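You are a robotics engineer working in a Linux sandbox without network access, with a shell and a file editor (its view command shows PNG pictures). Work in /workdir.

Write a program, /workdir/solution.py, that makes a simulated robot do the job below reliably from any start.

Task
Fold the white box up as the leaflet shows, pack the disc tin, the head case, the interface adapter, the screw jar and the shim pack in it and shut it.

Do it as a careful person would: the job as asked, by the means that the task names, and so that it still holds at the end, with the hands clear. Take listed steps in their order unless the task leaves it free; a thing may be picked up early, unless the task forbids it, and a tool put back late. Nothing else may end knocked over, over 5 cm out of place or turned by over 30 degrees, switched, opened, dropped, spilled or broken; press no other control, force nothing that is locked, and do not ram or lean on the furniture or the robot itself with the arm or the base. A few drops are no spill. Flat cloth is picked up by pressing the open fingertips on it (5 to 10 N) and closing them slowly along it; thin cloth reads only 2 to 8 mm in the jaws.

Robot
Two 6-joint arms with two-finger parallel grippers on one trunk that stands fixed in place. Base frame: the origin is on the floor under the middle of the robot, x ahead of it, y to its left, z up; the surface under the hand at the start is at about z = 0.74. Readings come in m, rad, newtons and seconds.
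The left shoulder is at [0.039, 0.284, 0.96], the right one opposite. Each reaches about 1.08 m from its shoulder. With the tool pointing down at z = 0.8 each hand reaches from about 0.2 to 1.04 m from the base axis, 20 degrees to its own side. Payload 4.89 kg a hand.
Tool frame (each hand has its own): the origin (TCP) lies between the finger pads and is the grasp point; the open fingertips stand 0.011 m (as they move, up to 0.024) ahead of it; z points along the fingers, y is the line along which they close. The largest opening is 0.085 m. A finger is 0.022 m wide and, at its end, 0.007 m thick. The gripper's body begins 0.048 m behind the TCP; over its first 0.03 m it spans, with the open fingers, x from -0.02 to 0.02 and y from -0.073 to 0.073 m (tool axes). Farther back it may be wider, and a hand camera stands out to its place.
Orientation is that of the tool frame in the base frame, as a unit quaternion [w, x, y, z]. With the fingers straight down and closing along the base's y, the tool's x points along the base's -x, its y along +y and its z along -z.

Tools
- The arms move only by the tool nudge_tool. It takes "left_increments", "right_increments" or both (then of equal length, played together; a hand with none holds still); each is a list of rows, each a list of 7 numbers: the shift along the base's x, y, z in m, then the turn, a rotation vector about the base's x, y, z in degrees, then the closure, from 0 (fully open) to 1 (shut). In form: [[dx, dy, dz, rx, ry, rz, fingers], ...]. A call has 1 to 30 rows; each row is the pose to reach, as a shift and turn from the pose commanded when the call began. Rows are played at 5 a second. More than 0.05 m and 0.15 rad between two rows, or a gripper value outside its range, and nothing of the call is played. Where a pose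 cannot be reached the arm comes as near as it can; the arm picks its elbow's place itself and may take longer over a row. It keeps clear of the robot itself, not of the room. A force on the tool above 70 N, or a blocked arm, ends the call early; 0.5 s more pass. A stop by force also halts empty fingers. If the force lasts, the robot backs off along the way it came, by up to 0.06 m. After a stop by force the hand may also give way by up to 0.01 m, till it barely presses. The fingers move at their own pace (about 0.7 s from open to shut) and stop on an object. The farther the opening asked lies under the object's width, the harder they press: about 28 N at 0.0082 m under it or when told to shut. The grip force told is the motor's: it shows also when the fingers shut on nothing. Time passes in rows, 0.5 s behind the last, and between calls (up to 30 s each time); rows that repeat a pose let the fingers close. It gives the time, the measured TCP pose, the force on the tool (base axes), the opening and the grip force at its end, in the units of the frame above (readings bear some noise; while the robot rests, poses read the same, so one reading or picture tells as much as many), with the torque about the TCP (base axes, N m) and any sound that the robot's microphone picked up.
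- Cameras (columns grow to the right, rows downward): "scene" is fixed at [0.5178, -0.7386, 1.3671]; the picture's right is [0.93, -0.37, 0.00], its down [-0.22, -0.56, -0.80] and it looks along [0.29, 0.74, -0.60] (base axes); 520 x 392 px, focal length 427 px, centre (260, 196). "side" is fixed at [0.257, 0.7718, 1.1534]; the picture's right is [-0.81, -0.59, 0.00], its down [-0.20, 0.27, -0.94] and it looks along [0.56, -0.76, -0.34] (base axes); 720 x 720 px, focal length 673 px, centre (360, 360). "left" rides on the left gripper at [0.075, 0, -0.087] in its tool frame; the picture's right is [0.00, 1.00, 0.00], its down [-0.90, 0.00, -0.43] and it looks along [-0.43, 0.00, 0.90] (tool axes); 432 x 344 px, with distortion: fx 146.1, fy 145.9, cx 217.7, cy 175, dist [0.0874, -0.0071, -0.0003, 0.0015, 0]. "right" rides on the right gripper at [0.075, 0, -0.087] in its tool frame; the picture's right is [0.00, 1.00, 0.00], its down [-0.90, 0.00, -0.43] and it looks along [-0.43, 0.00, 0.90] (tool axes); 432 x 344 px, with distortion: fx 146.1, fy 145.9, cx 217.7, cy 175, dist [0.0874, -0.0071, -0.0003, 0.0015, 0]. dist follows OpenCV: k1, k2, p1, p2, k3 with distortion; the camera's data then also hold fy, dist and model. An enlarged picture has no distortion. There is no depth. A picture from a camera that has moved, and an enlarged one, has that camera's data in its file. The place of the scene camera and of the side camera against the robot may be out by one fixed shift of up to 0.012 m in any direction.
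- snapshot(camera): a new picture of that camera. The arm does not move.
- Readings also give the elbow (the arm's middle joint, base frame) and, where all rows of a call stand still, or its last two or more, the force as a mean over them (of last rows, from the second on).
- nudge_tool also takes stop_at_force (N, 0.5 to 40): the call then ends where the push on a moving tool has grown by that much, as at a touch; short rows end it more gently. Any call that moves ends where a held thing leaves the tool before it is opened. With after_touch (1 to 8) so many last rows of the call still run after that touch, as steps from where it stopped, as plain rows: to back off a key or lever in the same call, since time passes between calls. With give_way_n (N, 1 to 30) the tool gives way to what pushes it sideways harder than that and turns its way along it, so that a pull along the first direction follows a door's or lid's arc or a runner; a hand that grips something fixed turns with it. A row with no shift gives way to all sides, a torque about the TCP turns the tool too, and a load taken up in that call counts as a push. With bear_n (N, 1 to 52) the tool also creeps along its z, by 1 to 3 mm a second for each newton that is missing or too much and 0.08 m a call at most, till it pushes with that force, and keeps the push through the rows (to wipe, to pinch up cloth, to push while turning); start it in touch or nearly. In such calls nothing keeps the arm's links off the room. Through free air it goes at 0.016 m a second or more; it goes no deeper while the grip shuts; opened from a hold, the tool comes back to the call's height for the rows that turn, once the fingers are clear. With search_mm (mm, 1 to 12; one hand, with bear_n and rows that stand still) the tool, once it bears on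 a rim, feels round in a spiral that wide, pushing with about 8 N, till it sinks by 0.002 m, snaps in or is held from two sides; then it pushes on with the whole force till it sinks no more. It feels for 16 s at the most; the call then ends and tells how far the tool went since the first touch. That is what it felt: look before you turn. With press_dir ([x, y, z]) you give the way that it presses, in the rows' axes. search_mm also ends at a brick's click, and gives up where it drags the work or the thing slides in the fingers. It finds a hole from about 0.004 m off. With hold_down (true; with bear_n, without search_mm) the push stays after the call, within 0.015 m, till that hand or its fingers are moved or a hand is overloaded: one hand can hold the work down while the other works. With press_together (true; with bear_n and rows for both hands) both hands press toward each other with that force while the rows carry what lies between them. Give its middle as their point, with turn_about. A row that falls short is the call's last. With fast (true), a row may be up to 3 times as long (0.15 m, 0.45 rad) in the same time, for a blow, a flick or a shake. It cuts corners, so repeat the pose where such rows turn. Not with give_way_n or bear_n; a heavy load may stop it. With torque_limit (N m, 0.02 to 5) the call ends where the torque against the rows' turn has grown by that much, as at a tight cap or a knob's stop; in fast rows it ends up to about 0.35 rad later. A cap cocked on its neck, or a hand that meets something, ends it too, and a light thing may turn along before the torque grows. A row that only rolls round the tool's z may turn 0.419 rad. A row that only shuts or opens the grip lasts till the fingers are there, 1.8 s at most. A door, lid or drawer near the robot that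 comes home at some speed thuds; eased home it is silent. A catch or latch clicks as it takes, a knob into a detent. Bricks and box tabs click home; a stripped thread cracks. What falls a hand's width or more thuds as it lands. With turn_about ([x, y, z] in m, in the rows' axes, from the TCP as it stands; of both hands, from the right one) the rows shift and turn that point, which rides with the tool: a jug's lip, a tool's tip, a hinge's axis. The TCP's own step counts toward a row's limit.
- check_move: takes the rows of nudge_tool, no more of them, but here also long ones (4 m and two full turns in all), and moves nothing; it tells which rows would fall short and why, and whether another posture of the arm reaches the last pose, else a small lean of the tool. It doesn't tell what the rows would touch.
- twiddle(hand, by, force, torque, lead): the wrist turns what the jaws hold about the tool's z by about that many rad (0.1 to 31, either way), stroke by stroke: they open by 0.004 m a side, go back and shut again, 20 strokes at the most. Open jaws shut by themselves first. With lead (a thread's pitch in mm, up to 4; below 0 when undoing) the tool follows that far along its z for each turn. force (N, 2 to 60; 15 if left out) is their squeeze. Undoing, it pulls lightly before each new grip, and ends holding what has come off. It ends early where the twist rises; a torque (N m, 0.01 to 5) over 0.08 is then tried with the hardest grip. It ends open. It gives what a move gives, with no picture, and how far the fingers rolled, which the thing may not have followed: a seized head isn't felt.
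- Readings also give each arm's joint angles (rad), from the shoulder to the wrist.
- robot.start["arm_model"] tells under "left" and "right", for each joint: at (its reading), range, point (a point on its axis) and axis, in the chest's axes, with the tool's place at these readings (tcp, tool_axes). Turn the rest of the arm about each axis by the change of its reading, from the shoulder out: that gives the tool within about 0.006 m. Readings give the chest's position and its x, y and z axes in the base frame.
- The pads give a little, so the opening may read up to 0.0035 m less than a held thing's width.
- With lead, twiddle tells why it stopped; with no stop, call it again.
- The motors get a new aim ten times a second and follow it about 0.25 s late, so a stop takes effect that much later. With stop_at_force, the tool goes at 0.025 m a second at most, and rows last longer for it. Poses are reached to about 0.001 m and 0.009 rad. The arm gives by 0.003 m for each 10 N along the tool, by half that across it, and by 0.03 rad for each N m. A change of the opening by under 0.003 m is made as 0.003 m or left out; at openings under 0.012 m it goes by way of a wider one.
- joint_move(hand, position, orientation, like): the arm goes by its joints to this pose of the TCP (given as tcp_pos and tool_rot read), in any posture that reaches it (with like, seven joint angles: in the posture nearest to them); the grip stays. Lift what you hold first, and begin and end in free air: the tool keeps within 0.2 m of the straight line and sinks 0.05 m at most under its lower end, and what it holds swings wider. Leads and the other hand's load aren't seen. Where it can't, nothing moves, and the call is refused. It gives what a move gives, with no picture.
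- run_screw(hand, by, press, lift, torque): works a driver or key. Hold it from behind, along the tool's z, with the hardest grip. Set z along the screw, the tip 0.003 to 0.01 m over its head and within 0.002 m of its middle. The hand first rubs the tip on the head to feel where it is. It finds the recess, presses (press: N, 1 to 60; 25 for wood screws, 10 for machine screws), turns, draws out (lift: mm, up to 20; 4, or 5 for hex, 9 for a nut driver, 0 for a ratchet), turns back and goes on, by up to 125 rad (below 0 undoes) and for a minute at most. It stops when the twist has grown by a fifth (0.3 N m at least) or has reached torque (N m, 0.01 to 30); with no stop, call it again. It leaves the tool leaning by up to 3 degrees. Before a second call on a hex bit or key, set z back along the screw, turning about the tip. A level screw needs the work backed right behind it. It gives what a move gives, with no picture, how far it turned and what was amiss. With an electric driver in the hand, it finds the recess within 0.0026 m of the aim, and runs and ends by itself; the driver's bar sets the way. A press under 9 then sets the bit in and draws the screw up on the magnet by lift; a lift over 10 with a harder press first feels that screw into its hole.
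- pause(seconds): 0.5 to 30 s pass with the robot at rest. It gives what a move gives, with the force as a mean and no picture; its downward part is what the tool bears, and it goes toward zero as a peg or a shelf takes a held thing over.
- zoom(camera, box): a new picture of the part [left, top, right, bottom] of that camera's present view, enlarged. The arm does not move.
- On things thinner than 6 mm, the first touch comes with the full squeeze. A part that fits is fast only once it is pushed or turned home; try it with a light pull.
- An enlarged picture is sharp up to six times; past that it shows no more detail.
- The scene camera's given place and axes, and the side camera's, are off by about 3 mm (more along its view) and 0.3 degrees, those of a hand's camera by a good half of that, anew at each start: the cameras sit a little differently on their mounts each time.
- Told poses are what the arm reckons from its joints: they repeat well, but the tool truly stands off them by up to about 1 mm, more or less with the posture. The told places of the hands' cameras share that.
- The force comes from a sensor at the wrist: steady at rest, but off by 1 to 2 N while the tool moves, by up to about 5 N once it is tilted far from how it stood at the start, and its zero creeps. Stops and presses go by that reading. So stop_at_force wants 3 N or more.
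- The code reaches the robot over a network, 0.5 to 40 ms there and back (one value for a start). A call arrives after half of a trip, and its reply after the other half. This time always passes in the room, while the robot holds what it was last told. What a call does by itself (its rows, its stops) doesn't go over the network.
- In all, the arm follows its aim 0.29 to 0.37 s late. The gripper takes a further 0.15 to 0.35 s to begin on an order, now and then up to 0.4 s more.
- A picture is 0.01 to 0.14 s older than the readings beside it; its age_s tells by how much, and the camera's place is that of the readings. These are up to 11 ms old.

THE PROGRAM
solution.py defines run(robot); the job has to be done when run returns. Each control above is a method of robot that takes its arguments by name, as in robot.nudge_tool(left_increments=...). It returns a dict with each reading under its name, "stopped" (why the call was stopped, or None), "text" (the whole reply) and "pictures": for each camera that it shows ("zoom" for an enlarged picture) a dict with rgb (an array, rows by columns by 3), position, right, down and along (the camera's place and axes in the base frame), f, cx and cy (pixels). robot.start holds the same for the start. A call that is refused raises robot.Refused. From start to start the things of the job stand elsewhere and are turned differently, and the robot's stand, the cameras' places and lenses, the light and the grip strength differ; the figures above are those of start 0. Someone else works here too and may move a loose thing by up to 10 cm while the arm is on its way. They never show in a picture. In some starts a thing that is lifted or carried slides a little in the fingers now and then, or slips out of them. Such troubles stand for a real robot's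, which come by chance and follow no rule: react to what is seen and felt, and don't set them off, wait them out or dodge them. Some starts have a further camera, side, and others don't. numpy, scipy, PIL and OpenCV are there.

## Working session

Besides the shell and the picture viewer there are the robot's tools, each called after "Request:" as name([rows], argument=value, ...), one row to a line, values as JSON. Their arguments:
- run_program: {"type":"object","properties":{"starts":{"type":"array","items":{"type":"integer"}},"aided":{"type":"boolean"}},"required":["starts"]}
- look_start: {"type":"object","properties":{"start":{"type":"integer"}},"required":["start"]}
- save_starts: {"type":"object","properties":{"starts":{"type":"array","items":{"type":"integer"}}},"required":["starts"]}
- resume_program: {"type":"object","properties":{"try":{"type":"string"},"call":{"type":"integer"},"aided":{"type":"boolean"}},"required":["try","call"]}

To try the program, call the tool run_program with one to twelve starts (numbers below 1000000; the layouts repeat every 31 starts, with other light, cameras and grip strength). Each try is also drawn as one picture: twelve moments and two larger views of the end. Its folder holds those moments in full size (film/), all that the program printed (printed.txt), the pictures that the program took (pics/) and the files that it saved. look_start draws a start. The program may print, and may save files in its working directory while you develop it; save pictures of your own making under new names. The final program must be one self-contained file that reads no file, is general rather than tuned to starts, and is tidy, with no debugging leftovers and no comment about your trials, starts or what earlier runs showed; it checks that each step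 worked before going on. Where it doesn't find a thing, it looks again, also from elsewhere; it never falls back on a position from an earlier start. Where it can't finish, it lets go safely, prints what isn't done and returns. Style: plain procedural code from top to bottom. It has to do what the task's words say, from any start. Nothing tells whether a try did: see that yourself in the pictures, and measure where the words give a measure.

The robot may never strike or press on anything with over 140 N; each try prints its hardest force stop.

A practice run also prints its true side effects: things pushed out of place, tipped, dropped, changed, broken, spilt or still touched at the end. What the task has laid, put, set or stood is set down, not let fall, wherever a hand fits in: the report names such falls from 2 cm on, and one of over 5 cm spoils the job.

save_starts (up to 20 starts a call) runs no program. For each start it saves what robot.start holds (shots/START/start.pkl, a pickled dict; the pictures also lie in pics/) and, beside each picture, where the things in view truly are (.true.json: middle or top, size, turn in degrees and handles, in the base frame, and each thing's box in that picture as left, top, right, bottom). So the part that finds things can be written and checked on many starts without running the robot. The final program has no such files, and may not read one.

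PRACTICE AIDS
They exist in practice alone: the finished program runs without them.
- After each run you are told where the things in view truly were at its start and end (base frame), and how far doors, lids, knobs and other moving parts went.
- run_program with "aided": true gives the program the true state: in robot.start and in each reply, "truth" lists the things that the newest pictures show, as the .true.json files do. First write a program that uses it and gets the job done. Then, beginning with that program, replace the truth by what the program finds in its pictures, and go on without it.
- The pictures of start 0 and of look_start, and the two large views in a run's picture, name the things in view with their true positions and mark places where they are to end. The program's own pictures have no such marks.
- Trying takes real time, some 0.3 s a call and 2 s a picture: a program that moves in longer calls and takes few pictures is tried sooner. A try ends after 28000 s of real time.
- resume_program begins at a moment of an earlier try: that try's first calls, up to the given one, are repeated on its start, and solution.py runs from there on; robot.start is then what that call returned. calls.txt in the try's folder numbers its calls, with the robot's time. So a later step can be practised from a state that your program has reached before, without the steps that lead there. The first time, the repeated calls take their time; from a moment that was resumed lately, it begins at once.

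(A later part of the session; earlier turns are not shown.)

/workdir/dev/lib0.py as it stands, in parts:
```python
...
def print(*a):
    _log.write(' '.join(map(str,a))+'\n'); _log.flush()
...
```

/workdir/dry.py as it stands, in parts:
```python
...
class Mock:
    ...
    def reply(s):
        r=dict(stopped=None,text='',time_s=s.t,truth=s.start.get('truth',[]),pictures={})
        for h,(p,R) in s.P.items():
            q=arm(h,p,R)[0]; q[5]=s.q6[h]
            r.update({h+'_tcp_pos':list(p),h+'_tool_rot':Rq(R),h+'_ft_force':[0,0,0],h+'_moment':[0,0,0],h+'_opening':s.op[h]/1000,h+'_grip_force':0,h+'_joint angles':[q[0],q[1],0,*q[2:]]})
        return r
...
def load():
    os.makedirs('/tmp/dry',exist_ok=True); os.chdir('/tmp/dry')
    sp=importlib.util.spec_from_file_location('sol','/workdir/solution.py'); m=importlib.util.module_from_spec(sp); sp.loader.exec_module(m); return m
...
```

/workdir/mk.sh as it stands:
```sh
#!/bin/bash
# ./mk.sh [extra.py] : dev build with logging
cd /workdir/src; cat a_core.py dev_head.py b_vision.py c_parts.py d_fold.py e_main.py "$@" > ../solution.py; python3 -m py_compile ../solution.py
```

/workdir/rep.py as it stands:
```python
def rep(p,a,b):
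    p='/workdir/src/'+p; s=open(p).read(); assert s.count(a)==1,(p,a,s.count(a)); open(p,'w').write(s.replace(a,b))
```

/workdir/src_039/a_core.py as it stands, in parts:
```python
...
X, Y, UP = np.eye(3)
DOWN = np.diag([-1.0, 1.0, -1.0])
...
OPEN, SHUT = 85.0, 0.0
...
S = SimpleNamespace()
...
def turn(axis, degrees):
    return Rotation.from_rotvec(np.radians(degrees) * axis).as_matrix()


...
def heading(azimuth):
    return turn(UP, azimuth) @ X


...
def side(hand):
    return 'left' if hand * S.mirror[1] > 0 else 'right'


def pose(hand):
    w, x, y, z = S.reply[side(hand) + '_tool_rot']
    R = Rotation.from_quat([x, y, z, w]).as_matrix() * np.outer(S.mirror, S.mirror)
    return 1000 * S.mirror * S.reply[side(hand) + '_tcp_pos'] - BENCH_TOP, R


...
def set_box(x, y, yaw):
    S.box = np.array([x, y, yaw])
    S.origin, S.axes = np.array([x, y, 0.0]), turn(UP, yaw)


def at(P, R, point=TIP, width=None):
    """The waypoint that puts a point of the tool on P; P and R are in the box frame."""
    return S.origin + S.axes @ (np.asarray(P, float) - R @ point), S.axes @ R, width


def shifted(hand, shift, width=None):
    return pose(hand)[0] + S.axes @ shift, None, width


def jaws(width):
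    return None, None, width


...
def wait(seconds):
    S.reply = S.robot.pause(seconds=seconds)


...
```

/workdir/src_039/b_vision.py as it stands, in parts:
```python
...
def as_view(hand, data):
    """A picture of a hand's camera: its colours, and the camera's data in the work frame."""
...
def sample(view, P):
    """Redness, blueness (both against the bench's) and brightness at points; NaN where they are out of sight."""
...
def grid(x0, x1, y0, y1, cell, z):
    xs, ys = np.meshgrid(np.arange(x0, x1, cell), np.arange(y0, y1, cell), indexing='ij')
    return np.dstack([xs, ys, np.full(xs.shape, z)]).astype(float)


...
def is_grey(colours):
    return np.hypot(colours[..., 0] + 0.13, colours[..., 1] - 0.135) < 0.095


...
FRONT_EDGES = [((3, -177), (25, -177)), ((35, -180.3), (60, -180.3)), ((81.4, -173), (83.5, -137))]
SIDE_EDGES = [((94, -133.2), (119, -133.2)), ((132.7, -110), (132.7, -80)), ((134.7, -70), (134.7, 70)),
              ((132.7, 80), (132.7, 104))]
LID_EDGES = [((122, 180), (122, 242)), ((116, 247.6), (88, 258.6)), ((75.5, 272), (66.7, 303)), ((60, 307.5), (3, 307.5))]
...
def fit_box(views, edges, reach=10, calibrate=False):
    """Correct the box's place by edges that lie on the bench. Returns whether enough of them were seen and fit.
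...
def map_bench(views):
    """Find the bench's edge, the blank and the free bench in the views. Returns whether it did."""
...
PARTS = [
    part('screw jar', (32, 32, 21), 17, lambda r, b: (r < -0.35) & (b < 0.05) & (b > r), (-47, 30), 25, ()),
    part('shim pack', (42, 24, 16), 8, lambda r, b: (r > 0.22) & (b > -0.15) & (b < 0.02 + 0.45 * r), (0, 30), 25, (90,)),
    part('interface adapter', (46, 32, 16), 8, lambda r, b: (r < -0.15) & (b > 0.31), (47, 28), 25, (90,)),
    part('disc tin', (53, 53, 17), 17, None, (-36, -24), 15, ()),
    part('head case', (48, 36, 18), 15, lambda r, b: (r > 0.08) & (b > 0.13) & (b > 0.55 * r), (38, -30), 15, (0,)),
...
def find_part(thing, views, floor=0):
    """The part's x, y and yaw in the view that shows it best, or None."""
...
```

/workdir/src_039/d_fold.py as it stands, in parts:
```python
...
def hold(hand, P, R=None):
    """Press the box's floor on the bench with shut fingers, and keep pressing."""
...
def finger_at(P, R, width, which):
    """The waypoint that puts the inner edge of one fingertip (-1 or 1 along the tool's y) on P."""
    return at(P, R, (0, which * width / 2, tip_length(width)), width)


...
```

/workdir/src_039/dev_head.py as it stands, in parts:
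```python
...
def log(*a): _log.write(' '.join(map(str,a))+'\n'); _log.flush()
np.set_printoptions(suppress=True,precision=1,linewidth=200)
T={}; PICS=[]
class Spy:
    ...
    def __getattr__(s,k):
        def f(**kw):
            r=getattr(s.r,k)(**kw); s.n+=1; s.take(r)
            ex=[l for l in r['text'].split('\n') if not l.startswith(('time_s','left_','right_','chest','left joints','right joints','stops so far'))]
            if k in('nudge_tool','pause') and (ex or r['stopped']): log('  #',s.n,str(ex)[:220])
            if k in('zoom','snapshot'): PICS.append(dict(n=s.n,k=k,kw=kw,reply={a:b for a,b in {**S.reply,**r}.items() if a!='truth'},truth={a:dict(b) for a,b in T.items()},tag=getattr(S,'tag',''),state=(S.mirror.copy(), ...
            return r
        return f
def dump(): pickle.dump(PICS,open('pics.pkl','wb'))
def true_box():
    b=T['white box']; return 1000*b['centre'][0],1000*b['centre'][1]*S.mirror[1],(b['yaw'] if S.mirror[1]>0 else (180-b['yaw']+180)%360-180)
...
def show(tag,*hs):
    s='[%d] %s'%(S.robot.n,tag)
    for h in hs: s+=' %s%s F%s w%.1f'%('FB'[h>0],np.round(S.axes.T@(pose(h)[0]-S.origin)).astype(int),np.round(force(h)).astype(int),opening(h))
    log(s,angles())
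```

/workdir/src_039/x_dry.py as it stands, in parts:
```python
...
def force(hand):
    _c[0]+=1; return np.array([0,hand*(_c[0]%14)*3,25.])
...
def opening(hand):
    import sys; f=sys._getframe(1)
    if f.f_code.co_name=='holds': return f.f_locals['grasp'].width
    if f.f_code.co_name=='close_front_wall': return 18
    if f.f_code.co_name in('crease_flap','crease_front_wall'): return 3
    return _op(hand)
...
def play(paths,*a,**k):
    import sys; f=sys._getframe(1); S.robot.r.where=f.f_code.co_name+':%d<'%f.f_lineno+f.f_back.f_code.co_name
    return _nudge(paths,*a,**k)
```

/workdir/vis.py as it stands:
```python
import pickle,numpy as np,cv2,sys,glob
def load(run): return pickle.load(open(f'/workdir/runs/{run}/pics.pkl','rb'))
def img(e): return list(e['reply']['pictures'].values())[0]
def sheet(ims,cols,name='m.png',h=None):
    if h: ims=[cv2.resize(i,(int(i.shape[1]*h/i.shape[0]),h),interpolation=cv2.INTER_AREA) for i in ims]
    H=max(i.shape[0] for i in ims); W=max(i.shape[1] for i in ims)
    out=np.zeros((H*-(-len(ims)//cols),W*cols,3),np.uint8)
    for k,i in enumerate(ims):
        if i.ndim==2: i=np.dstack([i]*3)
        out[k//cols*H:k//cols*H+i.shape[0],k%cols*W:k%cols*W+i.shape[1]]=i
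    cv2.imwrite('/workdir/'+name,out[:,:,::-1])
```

```bash
cd /workdir; for s in 4 12 20; do echo == $s; sed -n '/nested/,/\] held/p' runs/039_start$s/log.txt | sed -E 's/LeFrEa [0-9?]+,//;s/RiFrEa [0-9?]+,//;s/ t0 / /' | cut -c1-130; done; grep -h "let go\|creased" runs/039*/log.txt | cut -c1-170
```

```text
== 4
[222] nested F[  0 -82  65] F[-2 -2  2] w40.8 [638   0   1] FrWa 88,InWa 6,LeSi 78?,RiSi 80,WaTo 58
  # 223 ['stopped in row 5 (right hand): the held thing left the tool; the commanded pose is now the measured one']
[224] close 90 F[  1 -73  61] F[-2  0  3] w34.0 [638   0   1] FrWa 90,InWa 10,LeSi 78?,RiSi 89,WaTo 85
[225] close 118 F[  1 -68  57] F[ 0 -3  9] w29.6 [638   0   1] FrWa 91,InWa 32,LeSi 78?,RiSi 92,WaTo 88
[226] close 129 F[  0 -66  49] F[-1 -4  9] w30.0 [638   0   1] FrWa 91,InWa 34,LeSi 78?,RiSi 90,WaTo 99
[227] close 140 F[  0 -63  42] F[ 1 -6  9] w30.4 [638   0   1] FrWa 91,InWa 45,LeSi 78?,RiSi 90,WaTo 99
[228] low F[ -1 -61  26] F[ 0 -4  5] w33.2 B[20 47 29] F[-2  1 25] w0.0 [638   0   1] FrWa 90,InWa 50,LeSi 78?,RiSi 90,WaTo 99
[234] pinched F[  1 -76  32] F[ 0  0 -2] w9.2 [639  -3   1] FrWa 90,InWa 108,LeSi 89,RiSi 90?,WaTo 72
  # 235 ['heard: click, click']
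[240] relocated [638.5  -3.2   0.6] [639  -4   1] InWa 98,LeBaEa 96?,RiBaEa 93,WaTo 81
[244] held F[  0 -19  28] F[-8 -1 25] w0.0 [639  -4   1] InWa 98,LeBaEa 96,RiBaEa 93,WaTo 81
== 12
[198] nested F[  1 -83  65] F[-2 -4  2] w40.8 [638   0   1] FrWa 87,InWa 8,LeSi 77?,RiSi 79,WaTo 58
  # 199 ['stopped in row 5 (right hand): the held thing left the tool; the commanded pose is now the measured one']
[200] close 90 F[  0 -72  60] F[-2 -3  3] w34.8 [638   0   1] FrWa 90,InWa 11,LeSi 77?,RiSi 89,WaTo 85
[201] close 118 F[  1 -67  54] F[-1 -1  4] w31.3 [638   0   1] FrWa 90,InWa 23,LeSi 77?,RiSi 90,WaTo 98
[202] close 129 F[  1 -66  51] F[ 0 -2  7] w30.8 [638   0   1] FrWa 90,InWa 30,LeSi 77?,RiSi 90,WaTo 98
[203] close 140 F[  0 -62  44] F[-1 -3  8] w31.6 [638   0   1] FrWa 90,InWa 41,LeSi 77?,RiSi 90,WaTo 99
[204] low F[  0 -61  26] F[0 1 4] w34.3 B[22 47 28] F[-3  0 24] w0.0 [638   0   1] FrWa 90,InWa 50,LeSi 77?,RiSi 90,WaTo 98
[210] pinched F[  1 -75  33] F[ 0 -1  0] w18.4 [640  -6   1] t2 FrWa 89,InWa 92,LeSi 90,RiSi 90,WaTo 77
[216] relocated [639.9  -6.2   1. ] [640  -6   1] FrWa 89,InWa 92,LeSi 90,RiSi 90,WaTo 77
[220] squeeze 0 F[   0 -103   28] F[-1 -1  0] w0.0 B[  0 -43  31] F[0 0 1] w0.0 [640  -6   1] FrWa 89,InWa 92,LeSi 90,RiSi 90,WaTo
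[221] squeeze 0 F[   0 -101   28] F[-1 -5 -1] w0.0 B[  1 -45  31] F[1 4 1] w0.0 [640  -7   1] FrWa 89,InWa 92,LeSi 90,RiSi 90,WaTo
[222] squeeze 0 F[   0 -102   28] F[ -1 -12   0] w0.0 B[  0 -47  32] F[ 1 12  2] w0.0 [639  -8   1] FrWa 89,InWa 92,LeSi 90,RiSi 9
  # 223 ['heard: click, click']
[223] squeeze 2 F[  0 -99  28] F[  0 -14  -1] w0.0 B[  0 -52  30] F[ 0 13  1] w0.0 [640  -5   1] FrWa 90,InWa 98,LeSi 89,RiSi 89,W
[224] squeeze 2 F[  0 -99  29] F[ -2 -21   0] w0.0 B[  0 -52  31] F[ 2 19  0] w0.0 [639  -6   1] t1 FrWa 90,InWa 98,LeSi 89,RiSi 8
[225] squeeze 2 F[   0 -100   29] F[ -2 -34   0] w0.0 B[  0 -54  31] F[ 2 33  2] w0.0 [639  -7   1] t1 FrWa 90,InWa 98,LeSi 89,RiS
[232] relocated [638.3  -5.5   1.1] [638  -6   1] InWa 96,LeBaEa 96?,RiBaEa 92,WaTo 83
[236] held F[  0 -20  28] F[-7 -2 24] w0.0 [638  -6   1] InWa 96,LeBaEa 96,RiBaEa 92,WaTo 83
== 20
[198] nested F[  0 -84  64] F[ 2 -3  3] w40.5 [638   1   1] FrWa 86,InWa 7,LeSi 78?,RiSi 78,WaTo 58
[199] close 90 F[  0 -72  62] F[ 1 -4  7] w33.5 [638   1   1] FrWa 91,InWa 12,LeSi 78?,RiSi 89,WaTo 81
[200] close 118 F[  1 -67  63] F[-3 -5 26] w32.4 [638   1   1] FrWa 91,InWa 18,LeSi 78?,RiSi 92,WaTo 86
  # 201 ['stopped in row 3 (right hand): the held thing left the tool; the commanded pose is now the measured one']
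[202] close 129 F[  0 -66  49] F[ 0 -2 -1] w30.5 [638   1   1] FrWa 90,InWa 36,LeSi 78?,RiSi 90,WaTo 97
[203] close 140 F[  0 -63  45] F[ 0 -3  3] w33.2 [638   1   1] FrWa 88,InWa 42,LeSi 78?,RiSi 90,WaTo 97
[204] low F[  0 -61  30] F[ 1 -2  5] w32.7 B[22 46 29] F[-2  2 26] w0.0 [638   1   1] FrWa 89,InWa 52,LeSi 78?,RiSi 90,WaTo 98
[210] pinched F[  0 -76  32] F[1 0 0] w9.2 [638  -2   1] FrWa 90,InWa 108,LeSi 89,RiSi 90?,WaTo 72
  # 211 ['heard: click, click']
[216] relocated [638.5  -3.5   0.9] [638  -3   1] InWa 98,LeBaEa 95?,RiBaEa 94,WaTo 81
[220] held F[ -1 -19  28] F[-5 -1 26] w0.0 [638  -3   1] InWa 98,LeBaEa 95,RiBaEa 94,WaTo 81
[194] creased F[-87 -90  31] F[2 2 2] w3.3 [638   1   1] t0 FrWa 7,InWa 14,LeFrEa 87,LeSi 77,RiFrEa 83?,RiSi 77,WaTo 126
[196] let go F[-143 -102   63] F[1 0 0] w30.0 [638   1   1] t0 FrWa 28,InWa 5,LeFrEa 83,LeSi 77,RiFrEa 83,RiSi 77,WaTo 82
[194] creased F[-88 -90  31] F[-4  1  3] w2.7 [638   0   1] t0 FrWa 7,InWa 18,LeFrEa 87,LeSi 77,RiFrEa 83?,RiSi 78,WaTo 122
[196] let go F[-143 -102   64] F[-3  1  0] w30.0 [638   0   1] t0 FrWa 28,InWa 8,LeFrEa 83,LeSi 77,RiFrEa 83,RiSi 78,WaTo 79
[194] creased F[-88 -90  32] F[-4 -1  5] w2.7 [638   1   1] t0 FrWa 8,InWa 16,LeFrEa 87,LeSi 78,RiFrEa 82?,RiSi 77,WaTo 124
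[196] let go F[-142 -101   62] F[-4 -1  1] w30.0 [638   1   1] t0 FrWa 29,InWa 8,LeFrEa 85,LeSi 78,RiFrEa 82,RiSi 77,WaTo 81
[233] creased F[-88 -89  31] F[3 1 3] w2.8 [636   0   1] t0 FrWa 7,InWa 10,LeFrEa 83?,LeSi 78,RiFrEa 88,RiSi 77,WaTo 131
[235] let go F[-142 -102   64] F[2 0 1] w30.0 [636   0   1] t0 FrWa 27,LeFrEa 83,LeSi 78,RiFrEa 83,RiSi 77,WaTo 87
[218] creased F[-88 -90  32] F[-1 -6  4] w2.8 [637   0   1] t0 FrWa 8,InWa 14,LeFrEa 88,LeSi 78,RiFrEa 84?,RiSi 77,WaTo 126
[220] let go F[-142 -100   62] F[ 0 -3  0] w30.0 [637  -1   1] t0 FrWa 29,InWa 7,LeFrEa 84,LeSi 78,RiFrEa 84,RiSi 77,WaTo 82
[194] creased F[-88 -91  32] F[-2 -3  2] w2.8 [641   1   1] t0 FrWa 7,InWa 18,LeFrEa 87,LeSi 77,RiFrEa 83?,RiSi 78,WaTo 123
[196] let go F[-142 -100   62] F[-4 -1 -1] w30.1 [641   1   1] t0 FrWa 29,InWa 8,LeFrEa 84,LeSi 77,RiFrEa 83,RiSi 78,WaTo 82
```

```bash
cd /workdir; python3 - <<'EOF'
from rep import rep
rep('dev_head.py',"w%.1f'%('FB'[h>0],np.round(S.axes.T@(pose(h)[0]-S.origin)).astype(int),np.round(force(h)).astype(int),opening(h))","w%.1f g%.0f'%('FB'[h>0],np.round(S.axes.T@(pose(h)[0]-S.origin)).astype(int),np.round(force(h)).astype(int),opening(h),S.reply[side(h)+'_grip_force'])")
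rep('dev_head.py',"def dump(): pickle.dump(PICS,open('pics.pkl','wb'))","""def dump():
    pickle.dump(PICS,open('pics.pkl','wb')); pickle.dump(STATES,open('states.pkl','wb'))""")
rep('dev_head.py',"T={}; PICS=[]","T={}; PICS=[]; STATES={}")
rep('dev_head.py',"            r=getattr(s.r,k)(**kw); s.n+=1","""            STATES[s.n]={a:(dict(b) if isinstance(b,dict) else list(b) if isinstance(b,list) else b) for a,b in vars(S).items() if a not in('robot','reply','fit')}
            r=getattr(s.r,k)(**kw); s.n+=1""")
EOF
cat > res.py <<'EOF'
"""res.py RUN CALL body.py : dev build that restores the state of a run at a call and runs body() from src/body.py"""
import sys,pickle,base64,zlib,os,subprocess,numpy as np
run,call=sys.argv[1],int(sys.argv[2]); d='/workdir/runs/'+run
if os.path.exists(d+'/states.pkl'): st=pickle.load(open(d+'/states.pkl','rb'))[call]
else:
    e=[e for e in pickle.load(open(d+'/pics.pkl','rb')) if e['n']<=call][-1]; st=dict(mirror=e['state'][0],box=e['state'][1])
open('/workdir/src/_res.py','w').write('''
import base64,zlib
def run(robot):
    S.robot, S.reply, S.mirror, S.clicks = robot, robot.start, np.ones(3), 0
    S.width = {name: 1000*robot.start[name+'_opening'] for name in ('left', 'right')}
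    S.mount = {name: np.zeros(6) for name in S.width}; S.bench_colour = {name: np.zeros(2) for name in S.width}; S.parts={}; S.tag='res'
    vars(S).update(pickle.loads(zlib.decompress(base64.b64decode(%r))))
    set_box(*S.box); S.robot=Spy(robot)
    try: body()
    except Failed as e: log('FAILED',e)
    finally: dump()
    show('end')
'''%base64.b64encode(zlib.compress(pickle.dumps(st))))
subprocess.run(['/workdir/mk.sh','_res.py',*sys.argv[3:]])
EOF
cat > src/x1.py <<'EOF'
def body():
    S.hide=('ear','side')
    def way(y, z, tilt, width):
        return finger_at([0, y, z], turn(X, tilt) @ DOWN, width, -1)
    S.width[side(F)]=0; S.width[side(B)]=0
    show('start',F)
    for i in range(4):
        wait(2); show('wait',F)
    for i in range(2):
        w=opening(F)+4
        play({F:[jaws(w)]*2}); show('eased',F)
        play({F:[jaws(SHUT)]*4}); show('again',F)
    for d in (1.5,-3,-1.5,3):
        play({F:[shifted(F,d*UP)]*2}); show('z%s'%d,F)
EOF
python3 res.py 039_start1 210 x1.py; sed -n 203,212p runs/039_start1/calls.txt | cut -c1-150
```

```text
203 303.8 s nudge_tool
204 305.2 s nudge_tool
205 306.4 s nudge_tool
206 308.3 s nudge_tool
207 310.1 s nudge_tool
208 311.6 s nudge_tool
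209 312.6 s nudge_tool
210 314.4 s nudge_tool
211 316.9 s nudge_tool
212 320.7 s nudge_tool
```

Request:
resume_program(try="039_start1", call=210, aided=true)

```text
start 1: the program ran to its end; ended at 335 s after 12 calls; force stops 0; side effects: kit box front is still touched; kit box inner is still touched; picture: runs/040_start1/film.png
truly, at the start (base frame, m): white box middle [0.762, -0.059, 0.741], turned -4.0 degrees; disc tin middle [0.851, 0.344, 0.748], turned -104.0 degrees; white box inside top [0.762, -0.057, 0.743], turned -4.0 degrees; head case middle [0.949, 0.269, 0.749], turned 97.0 degrees; interface adapter middle [0.648, -0.348, 0.748], turned -95.0 degrees; screw jar middle [0.916, -0.324, 0.75], turned 75.0 degrees; shim pack middle [0.614, -0.242, 0.748], turned 46.0 degrees; white box inner wall middle [0.752, -0.214, 0.741], turned to 0.0 degrees (shut 90.0, open 0.0); white box wall top middle [0.754, -0.187, 0.741], turned to -0.0 degrees (shut 90.0, open 0.0); white box front wall middle [0.755, -0.16, 0.741], turned to -0.0 degrees (shut 90.0, open 0.0); white box left front ear middle [0.645, -0.154, 0.741], turned to -0.0 degrees (shut 90.0, open 0.0); white box right front ear middle [0.866, -0.169, 0.741], turned to -0.0 degrees (shut 90.0, open 0.0); white box left lid wing middle [0.676, 0.146, 0.741], turned to 0.0 degrees (shut 90.0, open 0.0); white box left back ear middle [0.659, 0.048, 0.741], turned to 0.0 degrees (shut 90.0, open 0.0); white box left side middle [0.652, -0.052, 0.741], turned to 0.0 degrees (shut 90.0, open 0.0); white box lid middle [0.775, 0.137, 0.741], turned to 0.0 degrees (shut 90.0, open 0.0)
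truly, at the end (base frame, m): white box middle [0.638, -0.002, 0.742], turned 1.0 degrees; disc tin middle [0.851, 0.344, 0.748], turned -104.0 degrees; white box inside top [0.638, 0.0, 0.743], turned 1.0 degrees; head case middle [0.76, 0.388, 0.749], turned 89.0 degrees; interface adapter middle [0.648, -0.348, 0.748], turned -95.0 degrees; screw jar middle [0.916, -0.324, 0.75], turned 75.0 degrees; shim pack middle [0.757, -0.34, 0.748], turned 0.0 degrees; white box inner wall middle [0.639, -0.072, 0.766], turned to 95.8 degrees (shut 90.0, open 0.0); white box front wall middle [0.64, -0.079, 0.766], turned to 89.7 degrees (shut 90.0, open 0.0); white box wall top middle [0.639, -0.075, 0.79], turned to 84.7 degrees (shut 90.0, open 0.0); white box right front ear middle [0.697, -0.074, 0.766], turned to 89.6 degrees (shut 90.0, open 0.0); white box left front ear middle [0.582, -0.076, 0.766], turned to 89.6 degrees (shut 90.0, open 0.0); white box right back ear middle [0.697, 0.071, 0.766], turned to 93.7 degrees (shut 90.0, open 0.0); white box back wall middle [0.636, 0.099, 0.742], turned to 0.0 degrees (shut 90.0, open 0.0); white box left back ear middle [0.577, 0.068, 0.766], turned to 95.6 degrees (shut 90.0, open 0.0); white box right side middle [0.725, 0.0, 0.766], turned to 89.3 degrees (shut 90.0, open 0.0)
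truly, parts that move: white box inner wall turns from 90 (shut) to 0 (open) degrees: 0 at the start, -0.3 to 108.7 on the way, 95.8 at the end; white box wall top turns from 90 (shut) to 0 (open) degrees: -0 at the start, -0 to 126.2 on the way, 84.7 at the end; white box front wall turns from 90 (shut) to 0 (open) degrees: -0 at the start, -0 to 91.1 on the way, 89.7 at the end; white box left front ear turns from 90 (shut) to 0 (open) degrees: -0 at the start, -5.4 to 145.7 on the way, 89.6 at the end; white box right front ear turns from 90 (shut) to 0 (open) degrees: -0 at the start, -4.4 to 146.3 on the way, 89.6 at the end; white box left lid wing turns from 90 (shut) to 0 (open) degrees: 0 at the start, 0 to 0 on the way, 0 at the end; white box left back ear turns from 90 (shut) to 0 (open) degrees: 0 at the start, -5.4 to 164.5 on the way, 95.6 at the end; white box left side turns from 90 (shut) to 0 (open) degrees: 0 at the start, -0.1 to 137.1 on the way, 89.8 at the end
```

```bash
cd /workdir; cat runs/040_start1/log.txt
```

```text
[0] start F[  1 -76  32] F[ 1 -1  0] w21.8 g19 [639  -8   1] t2 FrWa 89,InWa 80,WaTo 85
[1] wait F[  1 -76  33] F[1 0 0] w19.6 g19 [639  -7   1] t2 FrWa 89,InWa 87,WaTo 80
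[2] wait F[  1 -76  33] F[0 0 0] w18.9 g17 [639  -6   1] t2 FrWa 89,InWa 90,WaTo 78
[3] wait F[  1 -76  33] F[1 0 0] w14.1 g19 [639  -4   1] t2 FrWa 89,InWa 103,WaTo 71
[4] wait F[  1 -76  33] F[0 0 0] w9.2 g24 [638  -2   1] t0 FrWa 90,InWa 109,WaTo 71
  # 5 ['heard: click, click']
[5] eased F[  1 -76  33] F[0 0 0] w13.3 g0 [638  -2   1] t0 FrWa 90,InWa 97,WaTo 82
[6] again F[  1 -76  33] F[0 1 0] w9.2 g24 [638  -2   1] t0 FrWa 90,InWa 97,WaTo 84
[7] eased F[  1 -76  33] F[0 0 0] w13.3 g0 [638  -2   1] t0 FrWa 89,InWa 95,WaTo 84
[8] again F[  1 -76  33] F[0 1 0] w9.2 g24 [638  -2   1] t0 FrWa 90,InWa 96,WaTo 85
[9] z1.5 F[  1 -76  34] F[0 0 0] w9.2 g24 [638  -2   1] t0 FrWa 90,InWa 96,WaTo 85
[10] z-3 F[  1 -76  32] F[1 1 2] w9.2 g24 [638  -2   1] t0 FrWa 90,InWa 96,WaTo 85
[11] z-1.5 F[  1 -76  32] F[-1  0  6] w9.2 g24 [638  -2   1] t0 FrWa 90,InWa 96,WaTo 85
[12] z3 F[  1 -76  32] F[0 0 2] w9.2 g24 [638  -2   1] t0 FrWa 90,InWa 96,WaTo 85
[12] end [638  -2   1] t0 FrWa 90,InWa 96,WaTo 85
```

```bash
cd /workdir; cat > src/x1.py <<'EOF'
def body():
    S.hide=('ear','side')
    S.width[side(F)]=0; S.width[side(B)]=0
    hold(B,np.array([20,48,3]))
    show('start',F,B)
    for i in range(3):
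        play({F:[shifted(F,-2*Y)]*2}); show('pull',F,B)
    play({B:[shifted(B, 30 * Y + 90 * UP)]}); show('free',F)
    wait(3); show('wait',F)
    play({F: [jaws(30)] * 3 + [shifted(F, 80 * UP)]}); show('open',F)
    set_box(*true_box())
    play({F: [at([0,-73.5,62],DOWN,width=SHUT)]*4}); show('above',F)
    play({F: [at([0,-73.5,52],DOWN)]},step=3); show('touch',F)
    play({F: [jaws(None)] * 10}, bear_n=20, press_dir=[0, 0, -1]); show('pressed',F)
    wait(4); show('pressed',F)
    play({F:[shifted(F,40*UP)]}); show('off',F)
    wait(5); show('later',F)
EOF
python3 res.py 039_start1 210 x1.py
```

```text
(no output)
```

Request:
resume_program(try="039_start1", call=210, aided=true)

```text
start 1: the program ran to its end; ended at 345 s after 15 calls; force stops 0; side effects: none; picture: runs/041_start1/film.png
truly, at the start (base frame, m): white box middle [0.762, -0.059, 0.741], turned -4.0 degrees; disc tin middle [0.851, 0.344, 0.748], turned -104.0 degrees; white box inside top [0.762, -0.057, 0.743], turned -4.0 degrees; head case middle [0.949, 0.269, 0.749], turned 97.0 degrees; interface adapter middle [0.648, -0.348, 0.748], turned -95.0 degrees; screw jar middle [0.916, -0.324, 0.75], turned 75.0 degrees; shim pack middle [0.614, -0.242, 0.748], turned 46.0 degrees; white box inner wall middle [0.752, -0.214, 0.741], turned to 0.0 degrees (shut 90.0, open 0.0); white box wall top middle [0.754, -0.187, 0.741], turned to -0.0 degrees (shut 90.0, open 0.0); white box front wall middle [0.755, -0.16, 0.741], turned to -0.0 degrees (shut 90.0, open 0.0); white box left front ear middle [0.645, -0.154, 0.741], turned to -0.0 degrees (shut 90.0, open 0.0); white box right front ear middle [0.866, -0.169, 0.741], turned to -0.0 degrees (shut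 90.0, open 0.0); white box left lid wing middle [0.676, 0.146, 0.741], turned to 0.0 degrees (shut 90.0, open 0.0); white box left back ear middle [0.659, 0.048, 0.741], turned to 0.0 degrees (shut 90.0, open 0.0); white box left side middle [0.652, -0.052, 0.741], turned to 0.0 degrees (shut 90.0, open 0.0); white box lid middle [0.775, 0.137, 0.741], turned to 0.0 degrees (shut 90.0, open 0.0)
truly, at the end (base frame, m): white box middle [0.639, -0.008, 0.741], turned 1.0 degrees; disc tin middle [0.851, 0.344, 0.748], turned -104.0 degrees; white box inside top [0.639, -0.007, 0.743], turned 1.0 degrees; head case middle [0.76, 0.388, 0.749], turned 89.0 degrees; interface adapter middle [0.648, -0.348, 0.748], turned -95.0 degrees; screw jar middle [0.916, -0.324, 0.75], turned 75.0 degrees; shim pack middle [0.757, -0.34, 0.748], turned 0.0 degrees; white box wall top middle [0.64, -0.082, 0.79], turned to 90.3 degrees (shut 90.0, open 0.0); white box inner wall middle [0.64, -0.078, 0.766], turned to 88.8 degrees (shut 90.0, open 0.0); white box front wall middle [0.64, -0.085, 0.766], turned to 89.4 degrees (shut 90.0, open 0.0); white box right back ear middle [0.697, 0.065, 0.765], turned to 92.7 degrees (shut 90.0, open 0.0); white box back wall middle [0.637, 0.093, 0.742], turned to 0.1 degrees (shut 90.0, open 0.0); white box left back ear middle [0.577, 0.061, 0.766], turned to 95.8 degrees (shut 90.0, open 0.0); white box right side middle [0.725, -0.007, 0.766], turned to 89.9 degrees (shut 90.0, open 0.0); white box left side middle [0.552, -0.01, 0.766], turned to 89.2 degrees (shut 90.0, open 0.0); white box lid middle [0.635, 0.188, 0.742], turned to -0.1 degrees (shut 90.0, open 0.0)
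truly, parts that move: white box inner wall turns from 90 (shut) to 0 (open) degrees: 0 at the start, 0 to 109.1 on the way, 88.8 at the end; white box wall top turns from 90 (shut) to 0 (open) degrees: -0 at the start, -0 to 90.3 on the way, 90.3 at the end; white box front wall turns from 90 (shut) to 0 (open) degrees: -0 at the start, -0 to 90 on the way, 89.4 at the end; white box left front ear turns from 90 (shut) to 0 (open) degrees: -0 at the start, -0 to 89.9 on the way, 89.6 at the end; white box right front ear turns from 90 (shut) to 0 (open) degrees: -0 at the start, -0 to -0 on the way, -0 at the end; white box left lid wing turns from 90 (shut) to 0 (open) degrees: 0 at the start, 0 to 0 on the way, 0 at the end; white box left back ear turns from 90 (shut) to 0 (open) degrees: 0 at the start, 0 to 95.8 on the way, 95.8 at the end; white box left side turns from 90 (shut) to 0 (open) degrees: 0 at the start, 0 to 90.3 on the way, 89.2 at the end
```

```bash
cd /workdir; cat runs/041_start1/log.txt; python3 - <<'EOF'
import re,glob,numpy as np
for f in sorted(glob.glob('/workdir/runs/039*/log.txt')):
    for l in open(f):
        if 'walls' in l or 'lowered' in l and l.count('-5')<9 and 'Li ' in l: print(f[18:26],l[:62].strip())
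EOF
```

```text
[3] held B[20 46 29] F[-7  0 24] w0.0 g14 [639  -7   1] t1 FrWa 89,InWa 89,WaTo 79
[3] start F[  1 -76  32] F[ 3 -1 -2] w19.2 g17 B[20 46 29] F[-7  0 24] w0.0 g14 [639  -7   1] t1 FrWa 89,InWa 89,WaTo 79
[4] pull F[  1 -79  32] F[ 4 -5 -2] w13.3 g21 B[20 46 29] F[-7  1 24] w0.0 g14 [639  -7   1] t1 FrWa 90,InWa 105,WaTo 70
[5] pull F[  1 -81  31] F[ 2 -2 -5] w9.2 g21 B[20 46 29] F[-8  1 25] w0.0 g14 [639  -6   1] t1 FrWa 90,InWa 109,WaTo 71
[6] pull F[  1 -81  31] F[ 4  4 -6] w9.2 g21 B[20 46 29] F[-7  0 25] w0.0 g14 [639  -7   1] t1 FrWa 90,InWa 109,WaTo 71
[7] free F[  1 -82  33] F[1 0 0] w9.2 g20 [638  -8   1] t0 FrWa 90,InWa 108,WaTo 72
[8] wait F[  1 -82  33] F[1 0 0] w9.2 g20 [638  -8   1] t0 FrWa 90,InWa 108,WaTo 72
  # 9 ['heard: click, click']
[9] open F[  1 -82 113] F[0 0 0] w30.3 g0 [638  -8   1] t0 FrWa 90,InWa 97,WaTo 82
[10] above F[  0 -73  86] F[0 0 0] w0.0 g17 [638  -8   1] t0 FrWa 90,InWa 97,WaTo 82
[11] touch F[  0 -73  77] F[1 0 0] w0.0 g18 [638  -8   1] t0 FrWa 90,InWa 97,WaTo 82
[12] pressed F[  0 -73  74] F[-6 -1 20] w0.0 g14 [638  -8   1] t0 FrWa 90,InWa 89,WaTo 90
[13] pressed F[  0 -73  74] F[-5 -1 20] w0.0 g14 [639  -8   1] t0 FrWa 90,InWa 89,WaTo 90
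[14] off F[  0 -74 106] F[0 0 1] w0.0 g18 [639  -8   1] t0 FrWa 89,InWa 89,WaTo 90
[15] later F[  0 -74 106] F[0 0 0] w0.0 g17 [639  -8   1] t0 FrWa 89,InWa 89,WaTo 90
[15] end [639  -8   1] t0 FrWa 89,InWa 89,WaTo 90
start12/ [262] walls [643.   -6.7  -1. ] [642  -8  -1] t0 BaWa 91?,Li 5
start12/ [288] lowered 2.7 F[-47  23  35] F[0 0 0] w31.6 [643  -7  -1]
start12/ [302] lowered -0.1 F[ 0 20 33] F[-1 -1  0] w24.0 [643  -7  -1]
start12/ [317] lowered 2.9 F[47 19 35] F[-1 -1  0] w32.1 [643  -7  -1]
start12/ [332] lowered 1.1 B[-36 -28  30] F[1 0 1] w53.2 [645  -8  -1]
start12/ [347] lowered 0.1 B[ 38 -34  30] F[1 0 1] w48.1 [644  -8  -1]
start12/ [358] walls [644.8  -6.7  -1. ] [644  -8  -1] t0 BaWa 51?,LeLi
start20/ [246] walls [644.1  -3.2  -2.6] [644  -7  -3] t0 BaWa 91?,Li 5
start20/ [273] lowered 2.9 F[-47  23  35] F[2 0 1] w31.6 [644  -6  -3]
start20/ [287] lowered -0.1 F[ 0 21 32] F[1 0 1] w24.0 [644  -6  -3] t0
start20/ [301] lowered 2.7 F[47 19 35] F[1 0 1] w32.1 [644  -6  -3] t0
start20/ [316] lowered 0.9 B[-36 -28  30] F[1 0 1] w52.9 [646  -7  -3]
start20/ [330] lowered 1.3 B[ 38 -34  31] F[-1 -1  0] w48.1 [645  -8  -
start20/ [341] walls [646.1  -3.9  -2.7] [645  -8  -3] t0 BaWa 51?,LeLi
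start27/ [284] walls [641.3  -2.3  -0.2] [640  -6   0] t0 BaWa 51?,Li 5
start27/ [317] lowered 3.8 B[-47  23  36] F[-1 -1  0] w31.6 [640  -5
start27/ [332] lowered 0.1 B[ 0 21 33] F[-1  0  0] w23.9 [640  -5   0]
start27/ [347] lowered 4.2 B[47 19 36] F[-2 -1  1] w32.1 [640  -5  -1]
start27/ [361] lowered 1.2 F[-36 -28  30] F[1 1 1] w52.8 [643  -5  -1]
start27/ [375] lowered 0.6 F[ 112 -337   29] F[1 0 1] w36.0 [643  -5  -
start27/ [387] lowered 0.8 F[ 38 -34  31] F[0 0 1] w48.0 [643  -5  -1]
start27/ [398] walls [643.8  -2.1  -0.7] [643  -6  -1] t0 BaWa 51?,LeLi
start4/l [270] walls [642.5  -4.3  -1.3] [642  -7  -1] t0 BaWa 51?,Li 5
start4/l [302] lowered 3.0 F[-47  23  35] F[-1  0  0] w31.6 [642  -5  -
start4/l [328] lowered 0.8 F[ 1 21 33] F[-1  0  1] w24.0 [642  -5  -1]
start4/l [342] lowered 0.4 F[  46 -322   29] F[ 0 -2  0] w32.0 [642  -5
start4/l [363] lowered 2.9 F[47 19 35] F[-1  0  0] w32.0 [642  -5  -1]
start4/l [378] lowered 1.1 B[-36 -29  30] F[1 0 2] w52.8 [643  -5  -1]
start4/l [393] lowered 0.4 B[ 39 -34  30] F[-1  1  1] w48.0 [643  -6  -
start4/l [404] walls [644.2  -4.9  -1. ] [644  -7  -1] t0 BaWa 51?,LeLi
start9/l [245] walls [643.5  -0.2   0.6] [643  -5   0] t0 BaWa 51?,Li 5
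start9/l [277] lowered 2.0 F[-47  23  34] F[0 1 1] w31.6 [643  -3   2]
start9/l [291] lowered -0.7 F[ 0 21 32] F[0 1 3] w23.9 [643  -3   2] t0
start9/l [305] lowered 3.0 F[47 19 35] F[-1  0  0] w31.9 [643  -3   2]
start9/l [320] lowered 1.1 B[-36 -28  30] F[1 1 1] w52.7 [645  -3   2]
start9/l [335] lowered 0.4 B[ 37 -35  30] F[0 1 1] w48.0 [645  -3   1]
start9/l [346] walls [644.6   0.9   1.4] [645  -3   1] t0 BaWa 51?,LeLi
```

```bash
cd /workdir; python3 - <<'EOF'
from vis import *
ims=[]
for r in('039_start9','039_start12'):
    P=load(r)
    E=[e for e in P if e['k']=='zoom' and e['tag'] in('walls','shut')]
    print([(e['n'],e['tag'],img(e)['rgb'].shape) for e in E])
    ims+=[img(e)['rgb'] for e in E]
sheet(ims[:7]+ims[7:9],3,h=400)
EOF
```

```text
[(241, 'walls', (343, 432, 3)), (245, 'walls', (343, 432, 3)), (342, 'shut', (343, 432, 3)), (346, 'shut', (343, 432, 3)), (373, 'shut', (343, 432, 3)), (374, 'shut', (343, 432, 3)), (378, 'shut', (343, 432, 3))]
[(258, 'walls', (343, 432, 3)), (262, 'walls', (343, 432, 3)), (354, 'shut', (343, 432, 3)), (358, 'shut', (343, 432, 3)), (385, 'shut', (343, 432, 3)), (386, 'shut', (343, 432, 3)), (390, 'shut', (343, 432, 3))]
```

View /workdir/m.png

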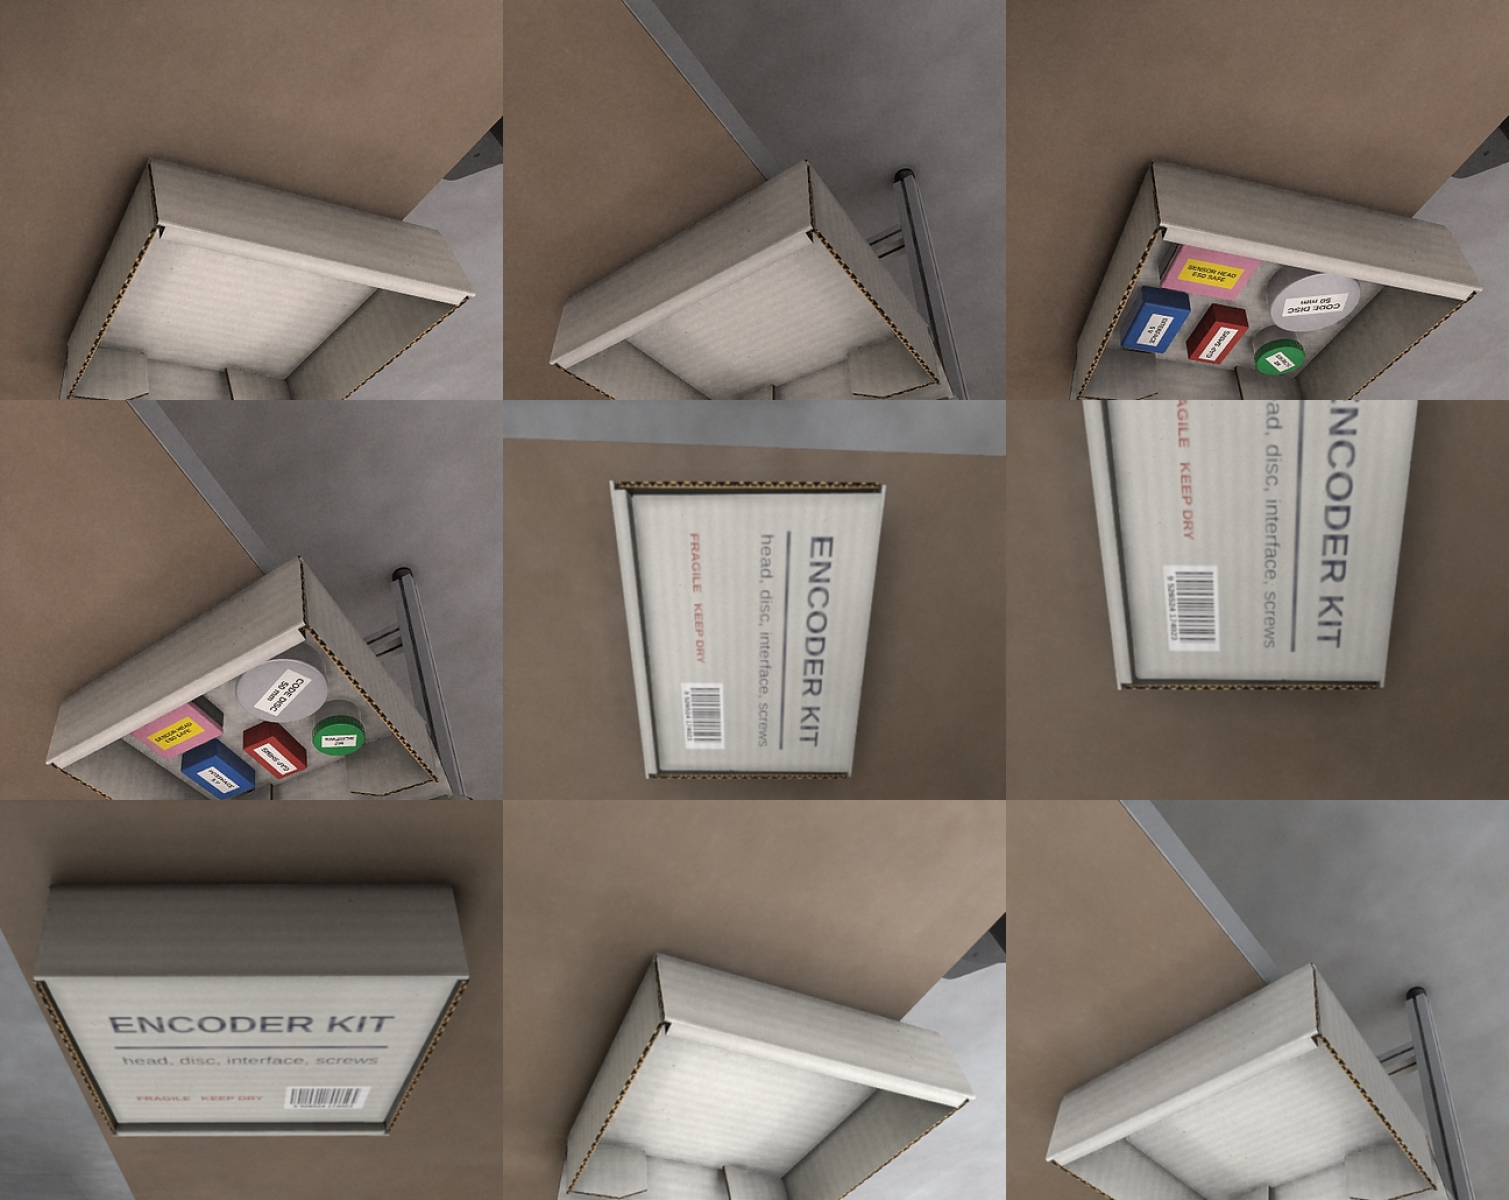

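```bash
cd /workdir; cat > t4.py <<'EOF'
from vis import *
exec(open('src/a_core.py').read()+open('src/b_vision.py').read())
np.set_printoptions(precision=2,suppress=True,linewidth=200)
def mk(e):
    S.mirror=e['state'][0]; S.reply=e['reply']; c=e['kw']['camera']
    return as_view((1 if c=='left' else -1)*int(S.mirror[1]),img(e))
def prep(run):
    P=load(run); S.mount={'left':np.zeros(6),'right':np.zeros(6)}; S.bench_colour={'left':np.zeros(2),'right':np.zeros(2)}
    Z=[e for e in P if e['k']=='zoom']; V=[mk(e) for e in [e for e in Z if e['tag']=='survey'][-8:]]; map_bench(V)
    fit_box([mk(e) for e in Z if e['tag']=='cal'],FRONT_EDGES+SIDE_EDGES+LID_EDGES,calibrate=True)
    return Z
def tb(e):
    b=e['truth']['white box']; m=e['state'][0][1]; return np.array([1000*b['centre'][0],1000*b['centre'][1]*m,b['yaw'] if m>0 else (360-b['yaw'])%360-180])
def tp(e,n):
    c=e['truth'][n]['centre']; return np.array([1000*c[0],1000*c[1]*e['state'][0][1]])
if __name__=='__main__':
  for run in ('039_start4','039_start9','039_start12','039_start20','039_start27'):
    Z=prep(run); E=[e for e in Z if e['tag']=='shut'][:2]; V=[mk(e) for e in E]; set_box(*tb(E[0]))
    print(run,[(t.name[:5],None if (w:=find_part(t,V,3)) is None else (w[:2]-tp(E[0],t.name)).round(1)) for t in PARTS])
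    c=tp(E[0],'disc tin'); ring=np.array([heading(a) for a in range(0,360,10)])
    for v in V[1:]:
        print('  tin',np.nanmedian(sample(v,np.r_[c,20]+22*ring),0),'ring',np.nanmedian(sample(v,np.r_[c,20]+30*ring),0),'floor',np.nanmedian(sample(v,S.origin+[0,-10,3]+4*ring),0),'wall',np.nanmedian(sample(v,S.origin+[0,-78,30]+4*ring),0))
    E=[e for e in Z if e['tag']=='sides']
    import itertools
    for k in (0,2):
        V=[mk(e) for e in E[k:k+2]]; set_box(*tb(E[k]))
        for name,pts in(('near side',[(-x,y,2) for x in(124,129) for y in(55,60,65)]),('ear+',[(x,y,2) for x in(95,99) for y in(95,102,109)]),('ear-',[(-x,y,2) for x in(95,99) for y in(95,102,109)])):
            c=np.concatenate([sample(v,S.origin+np.array(pts,float)@S.axes.T)/[1,1,np.percentile(v.planes[...,2],90)] for v in V]); c=c[np.isfinite(c[:,0])]
            print('   ',name,is_grey(c).mean().round(2),np.median(c,0),end='')
        print()
EOF
python3 t4.py
```

```text
039_start4 [('screw', array([1.5, 0.5])), ('shim ', array([-0.5,  0.7])), ('inter', array([-1. , -1.8])), ('disc ', None), ('head ', array([0. , 2.2]))]
  tin [-0.12  0.15  0.33] ring [-0.11  0.11  0.18] floor [-0.11  0.13  0.35] wall [-0.1   0.08  0.22]
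    near side 1.0 [-0.12  0.12  0.93]    ear+ 1.0 [-0.12  0.12  0.7 ]    ear- 1.0 [-0.12  0.12  1.04]
    near side 1.0 [-0.14  0.16  0.42]    ear+ 1.0 [-0.12  0.11  0.7 ]    ear- 1.0 [-0.1   0.07  0.34]
039_start9 [('screw', array([-1.1,  1.5])), ('shim ', array([-1.5,  2.8])), ('inter', array([-1.5,  0.3])), ('disc ', None), ('head ', array([-1. ,  3.8]))]
  tin [-0.13  0.15  0.33] ring [-0.11  0.11  0.18] floor [-0.12  0.11  0.34] wall [-0.09  0.07  0.19]
    near side 1.0 [-0.12  0.11  0.94]    ear+ 1.0 [-0.12  0.1   0.57]    ear- 1.0 [-0.12  0.11  1.06]
    near side 1.0 [-0.13  0.15  0.38]    ear+ 1.0 [-0.12  0.1   0.6 ]    ear- 1.0 [-0.1   0.07  0.35]
039_start12 [('screw', array([-0.2,  1. ])), ('shim ', array([-2.5,  0.7])), ('inter', array([-2.5, -0.8])), ('disc ', None), ('head ', array([-1. ,  4.2]))]
  tin [-0.12  0.14  0.41] ring [-0.11  0.11  0.22] floor [-0.12  0.12  0.45] wall [-0.1   0.09  0.38]
    near side 1.0 [-0.12  0.12  0.94]    ear+ 1.0 [-0.12  0.11  0.67]    ear- 1.0 [-0.12  0.12  1.03]
    near side 1.0 [-0.15  0.16  0.57]    ear+ 1.0 [-0.12  0.11  0.67]    ear- 1.0 [-0.11  0.07  0.34]
039_start20 [('screw', array([-0.5,  1.4])), ('shim ', array([1.2, 1.6])), ('inter', array([-3. ,  0.3])), ('disc ', None), ('head ', array([-1. ,  2.3]))]
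  tin [-0.13  0.16  0.29] ring [-0.11  0.11  0.16] floor [-0.12  0.13  0.3 ] wall [-0.09  0.08  0.15]
    near side 1.0 [-0.11  0.16  0.99]    ear+ 1.0 [-0.12  0.11  0.7 ]    ear- 1.0 [-0.11  0.17  0.99]
    near side 1.0 [-0.14  0.15  0.48]    ear+ 1.0 [-0.12  0.11  0.69]    ear- 1.0 [-0.1   0.07  0.41]
039_start27 [('screw', array([-0.2,  0.4])), ('shim ', array([0.6, 0.5])), ('inter', array([-1.,  4.])), ('disc ', None), ('head ', array([-1.,  2.]))]
  tin [-0.13  0.16  0.39] ring [-0.11  0.11  0.19] floor [-0.12  0.14  0.39] wall [-0.08  0.07  0.15]
    near side 1.0 [-0.13  0.12  1.09]    ear+ 1.0 [-0.12  0.1   0.55]    ear- 1.0 [-0.13  0.12  1.01]
    near side 1.0 [-0.13  0.16  0.48]    ear+ 1.0 [-0.12  0.11  0.55]    ear- 1.0 [-0.11  0.07  0.39]
```

```bash
cd /workdir; cat > t5.py <<'EOF'
from t4 import *
ims=[]
for run in ('039_start4','039_start9','039_start12','039_start20','039_start27'):
    Z=prep(run); E=[e for e in Z if e['tag'] in('sides','ears')]
    if run=='039_start12': ims=[img(e)['rgb'] for e in E[2:]]
    for k,hand in ((2,1),(4,1),(6,-1),(8,-1)):
        V=[mk(e) for e in E[k:k+2]]; set_box(*tb(E[k])); out=[]
        for sx in(-1,1):
            g=grid(52,76,62,84,0.5,46)*[sx,hand,1]
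            c=np.array([sample(v,S.origin+g@S.axes.T) for v in V]); d=np.nan_to_num(c[...,0]-c[...,1],nan=-1).max((0,2))
            out.append(np.percentile(d,[25,50,75]).round(2))
        print(run,k,*out)
sheet(ims,4,h=300)
EOF
python3 t5.py
```

```text
039_start4 2 [-0.23 -0.22 -0.21] [-0.23 -0.22 -0.22]
039_start4 4 [0.1  0.11 0.13] [0.1  0.12 0.14]
039_start4 6 [-0.21 -0.2  -0.2 ] [-0.21 -0.2  -0.2 ]
039_start4 8 [0.12 0.15 0.18] [0.16 0.19 0.22]
039_start9 2 [-0.22 -0.22 -0.22] [-0.22 -0.22 -0.22]
039_start9 4 [0.08 0.1  0.11] [0.1  0.11 0.12]
039_start9 6 [-0.21 -0.21 -0.2 ] [-0.2  -0.2  -0.19]
039_start9 8 [0.13 0.16 0.17] [0.12 0.15 0.18]
039_start12 2 [-0.23 -0.23 -0.22] [-0.23 -0.23 -0.22]
039_start12 4 [0.1  0.12 0.14] [0.1  0.12 0.15]
039_start12 6 [-0.2 -0.2 -0.2] [-0.2 -0.2 -0.2]
039_start12 8 [0.11 0.13 0.17] [0.12 0.13 0.16]
039_start20 2 [-0.23 -0.23 -0.22] [-0.22 -0.22 -0.22]
039_start20 4 [0.08 0.1  0.13] [0.1  0.11 0.12]
039_start20 6 [-0.22 -0.22 -0.22] [-0.22 -0.22 -0.21]
039_start20 8 [0.1  0.13 0.15] [0.15 0.17 0.18]
039_start27 2 [-0.22 -0.22 -0.21] [-0.23 -0.22 -0.2 ]
039_start27 4 [0.07 0.08 0.11] [0.09 0.1  0.11]
039_start27 6 [-0.22 -0.22 -0.22] [-0.23 -0.22 -0.2 ]
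039_start27 8 [0.13 0.15 0.18] [0.16 0.18 0.21]
```

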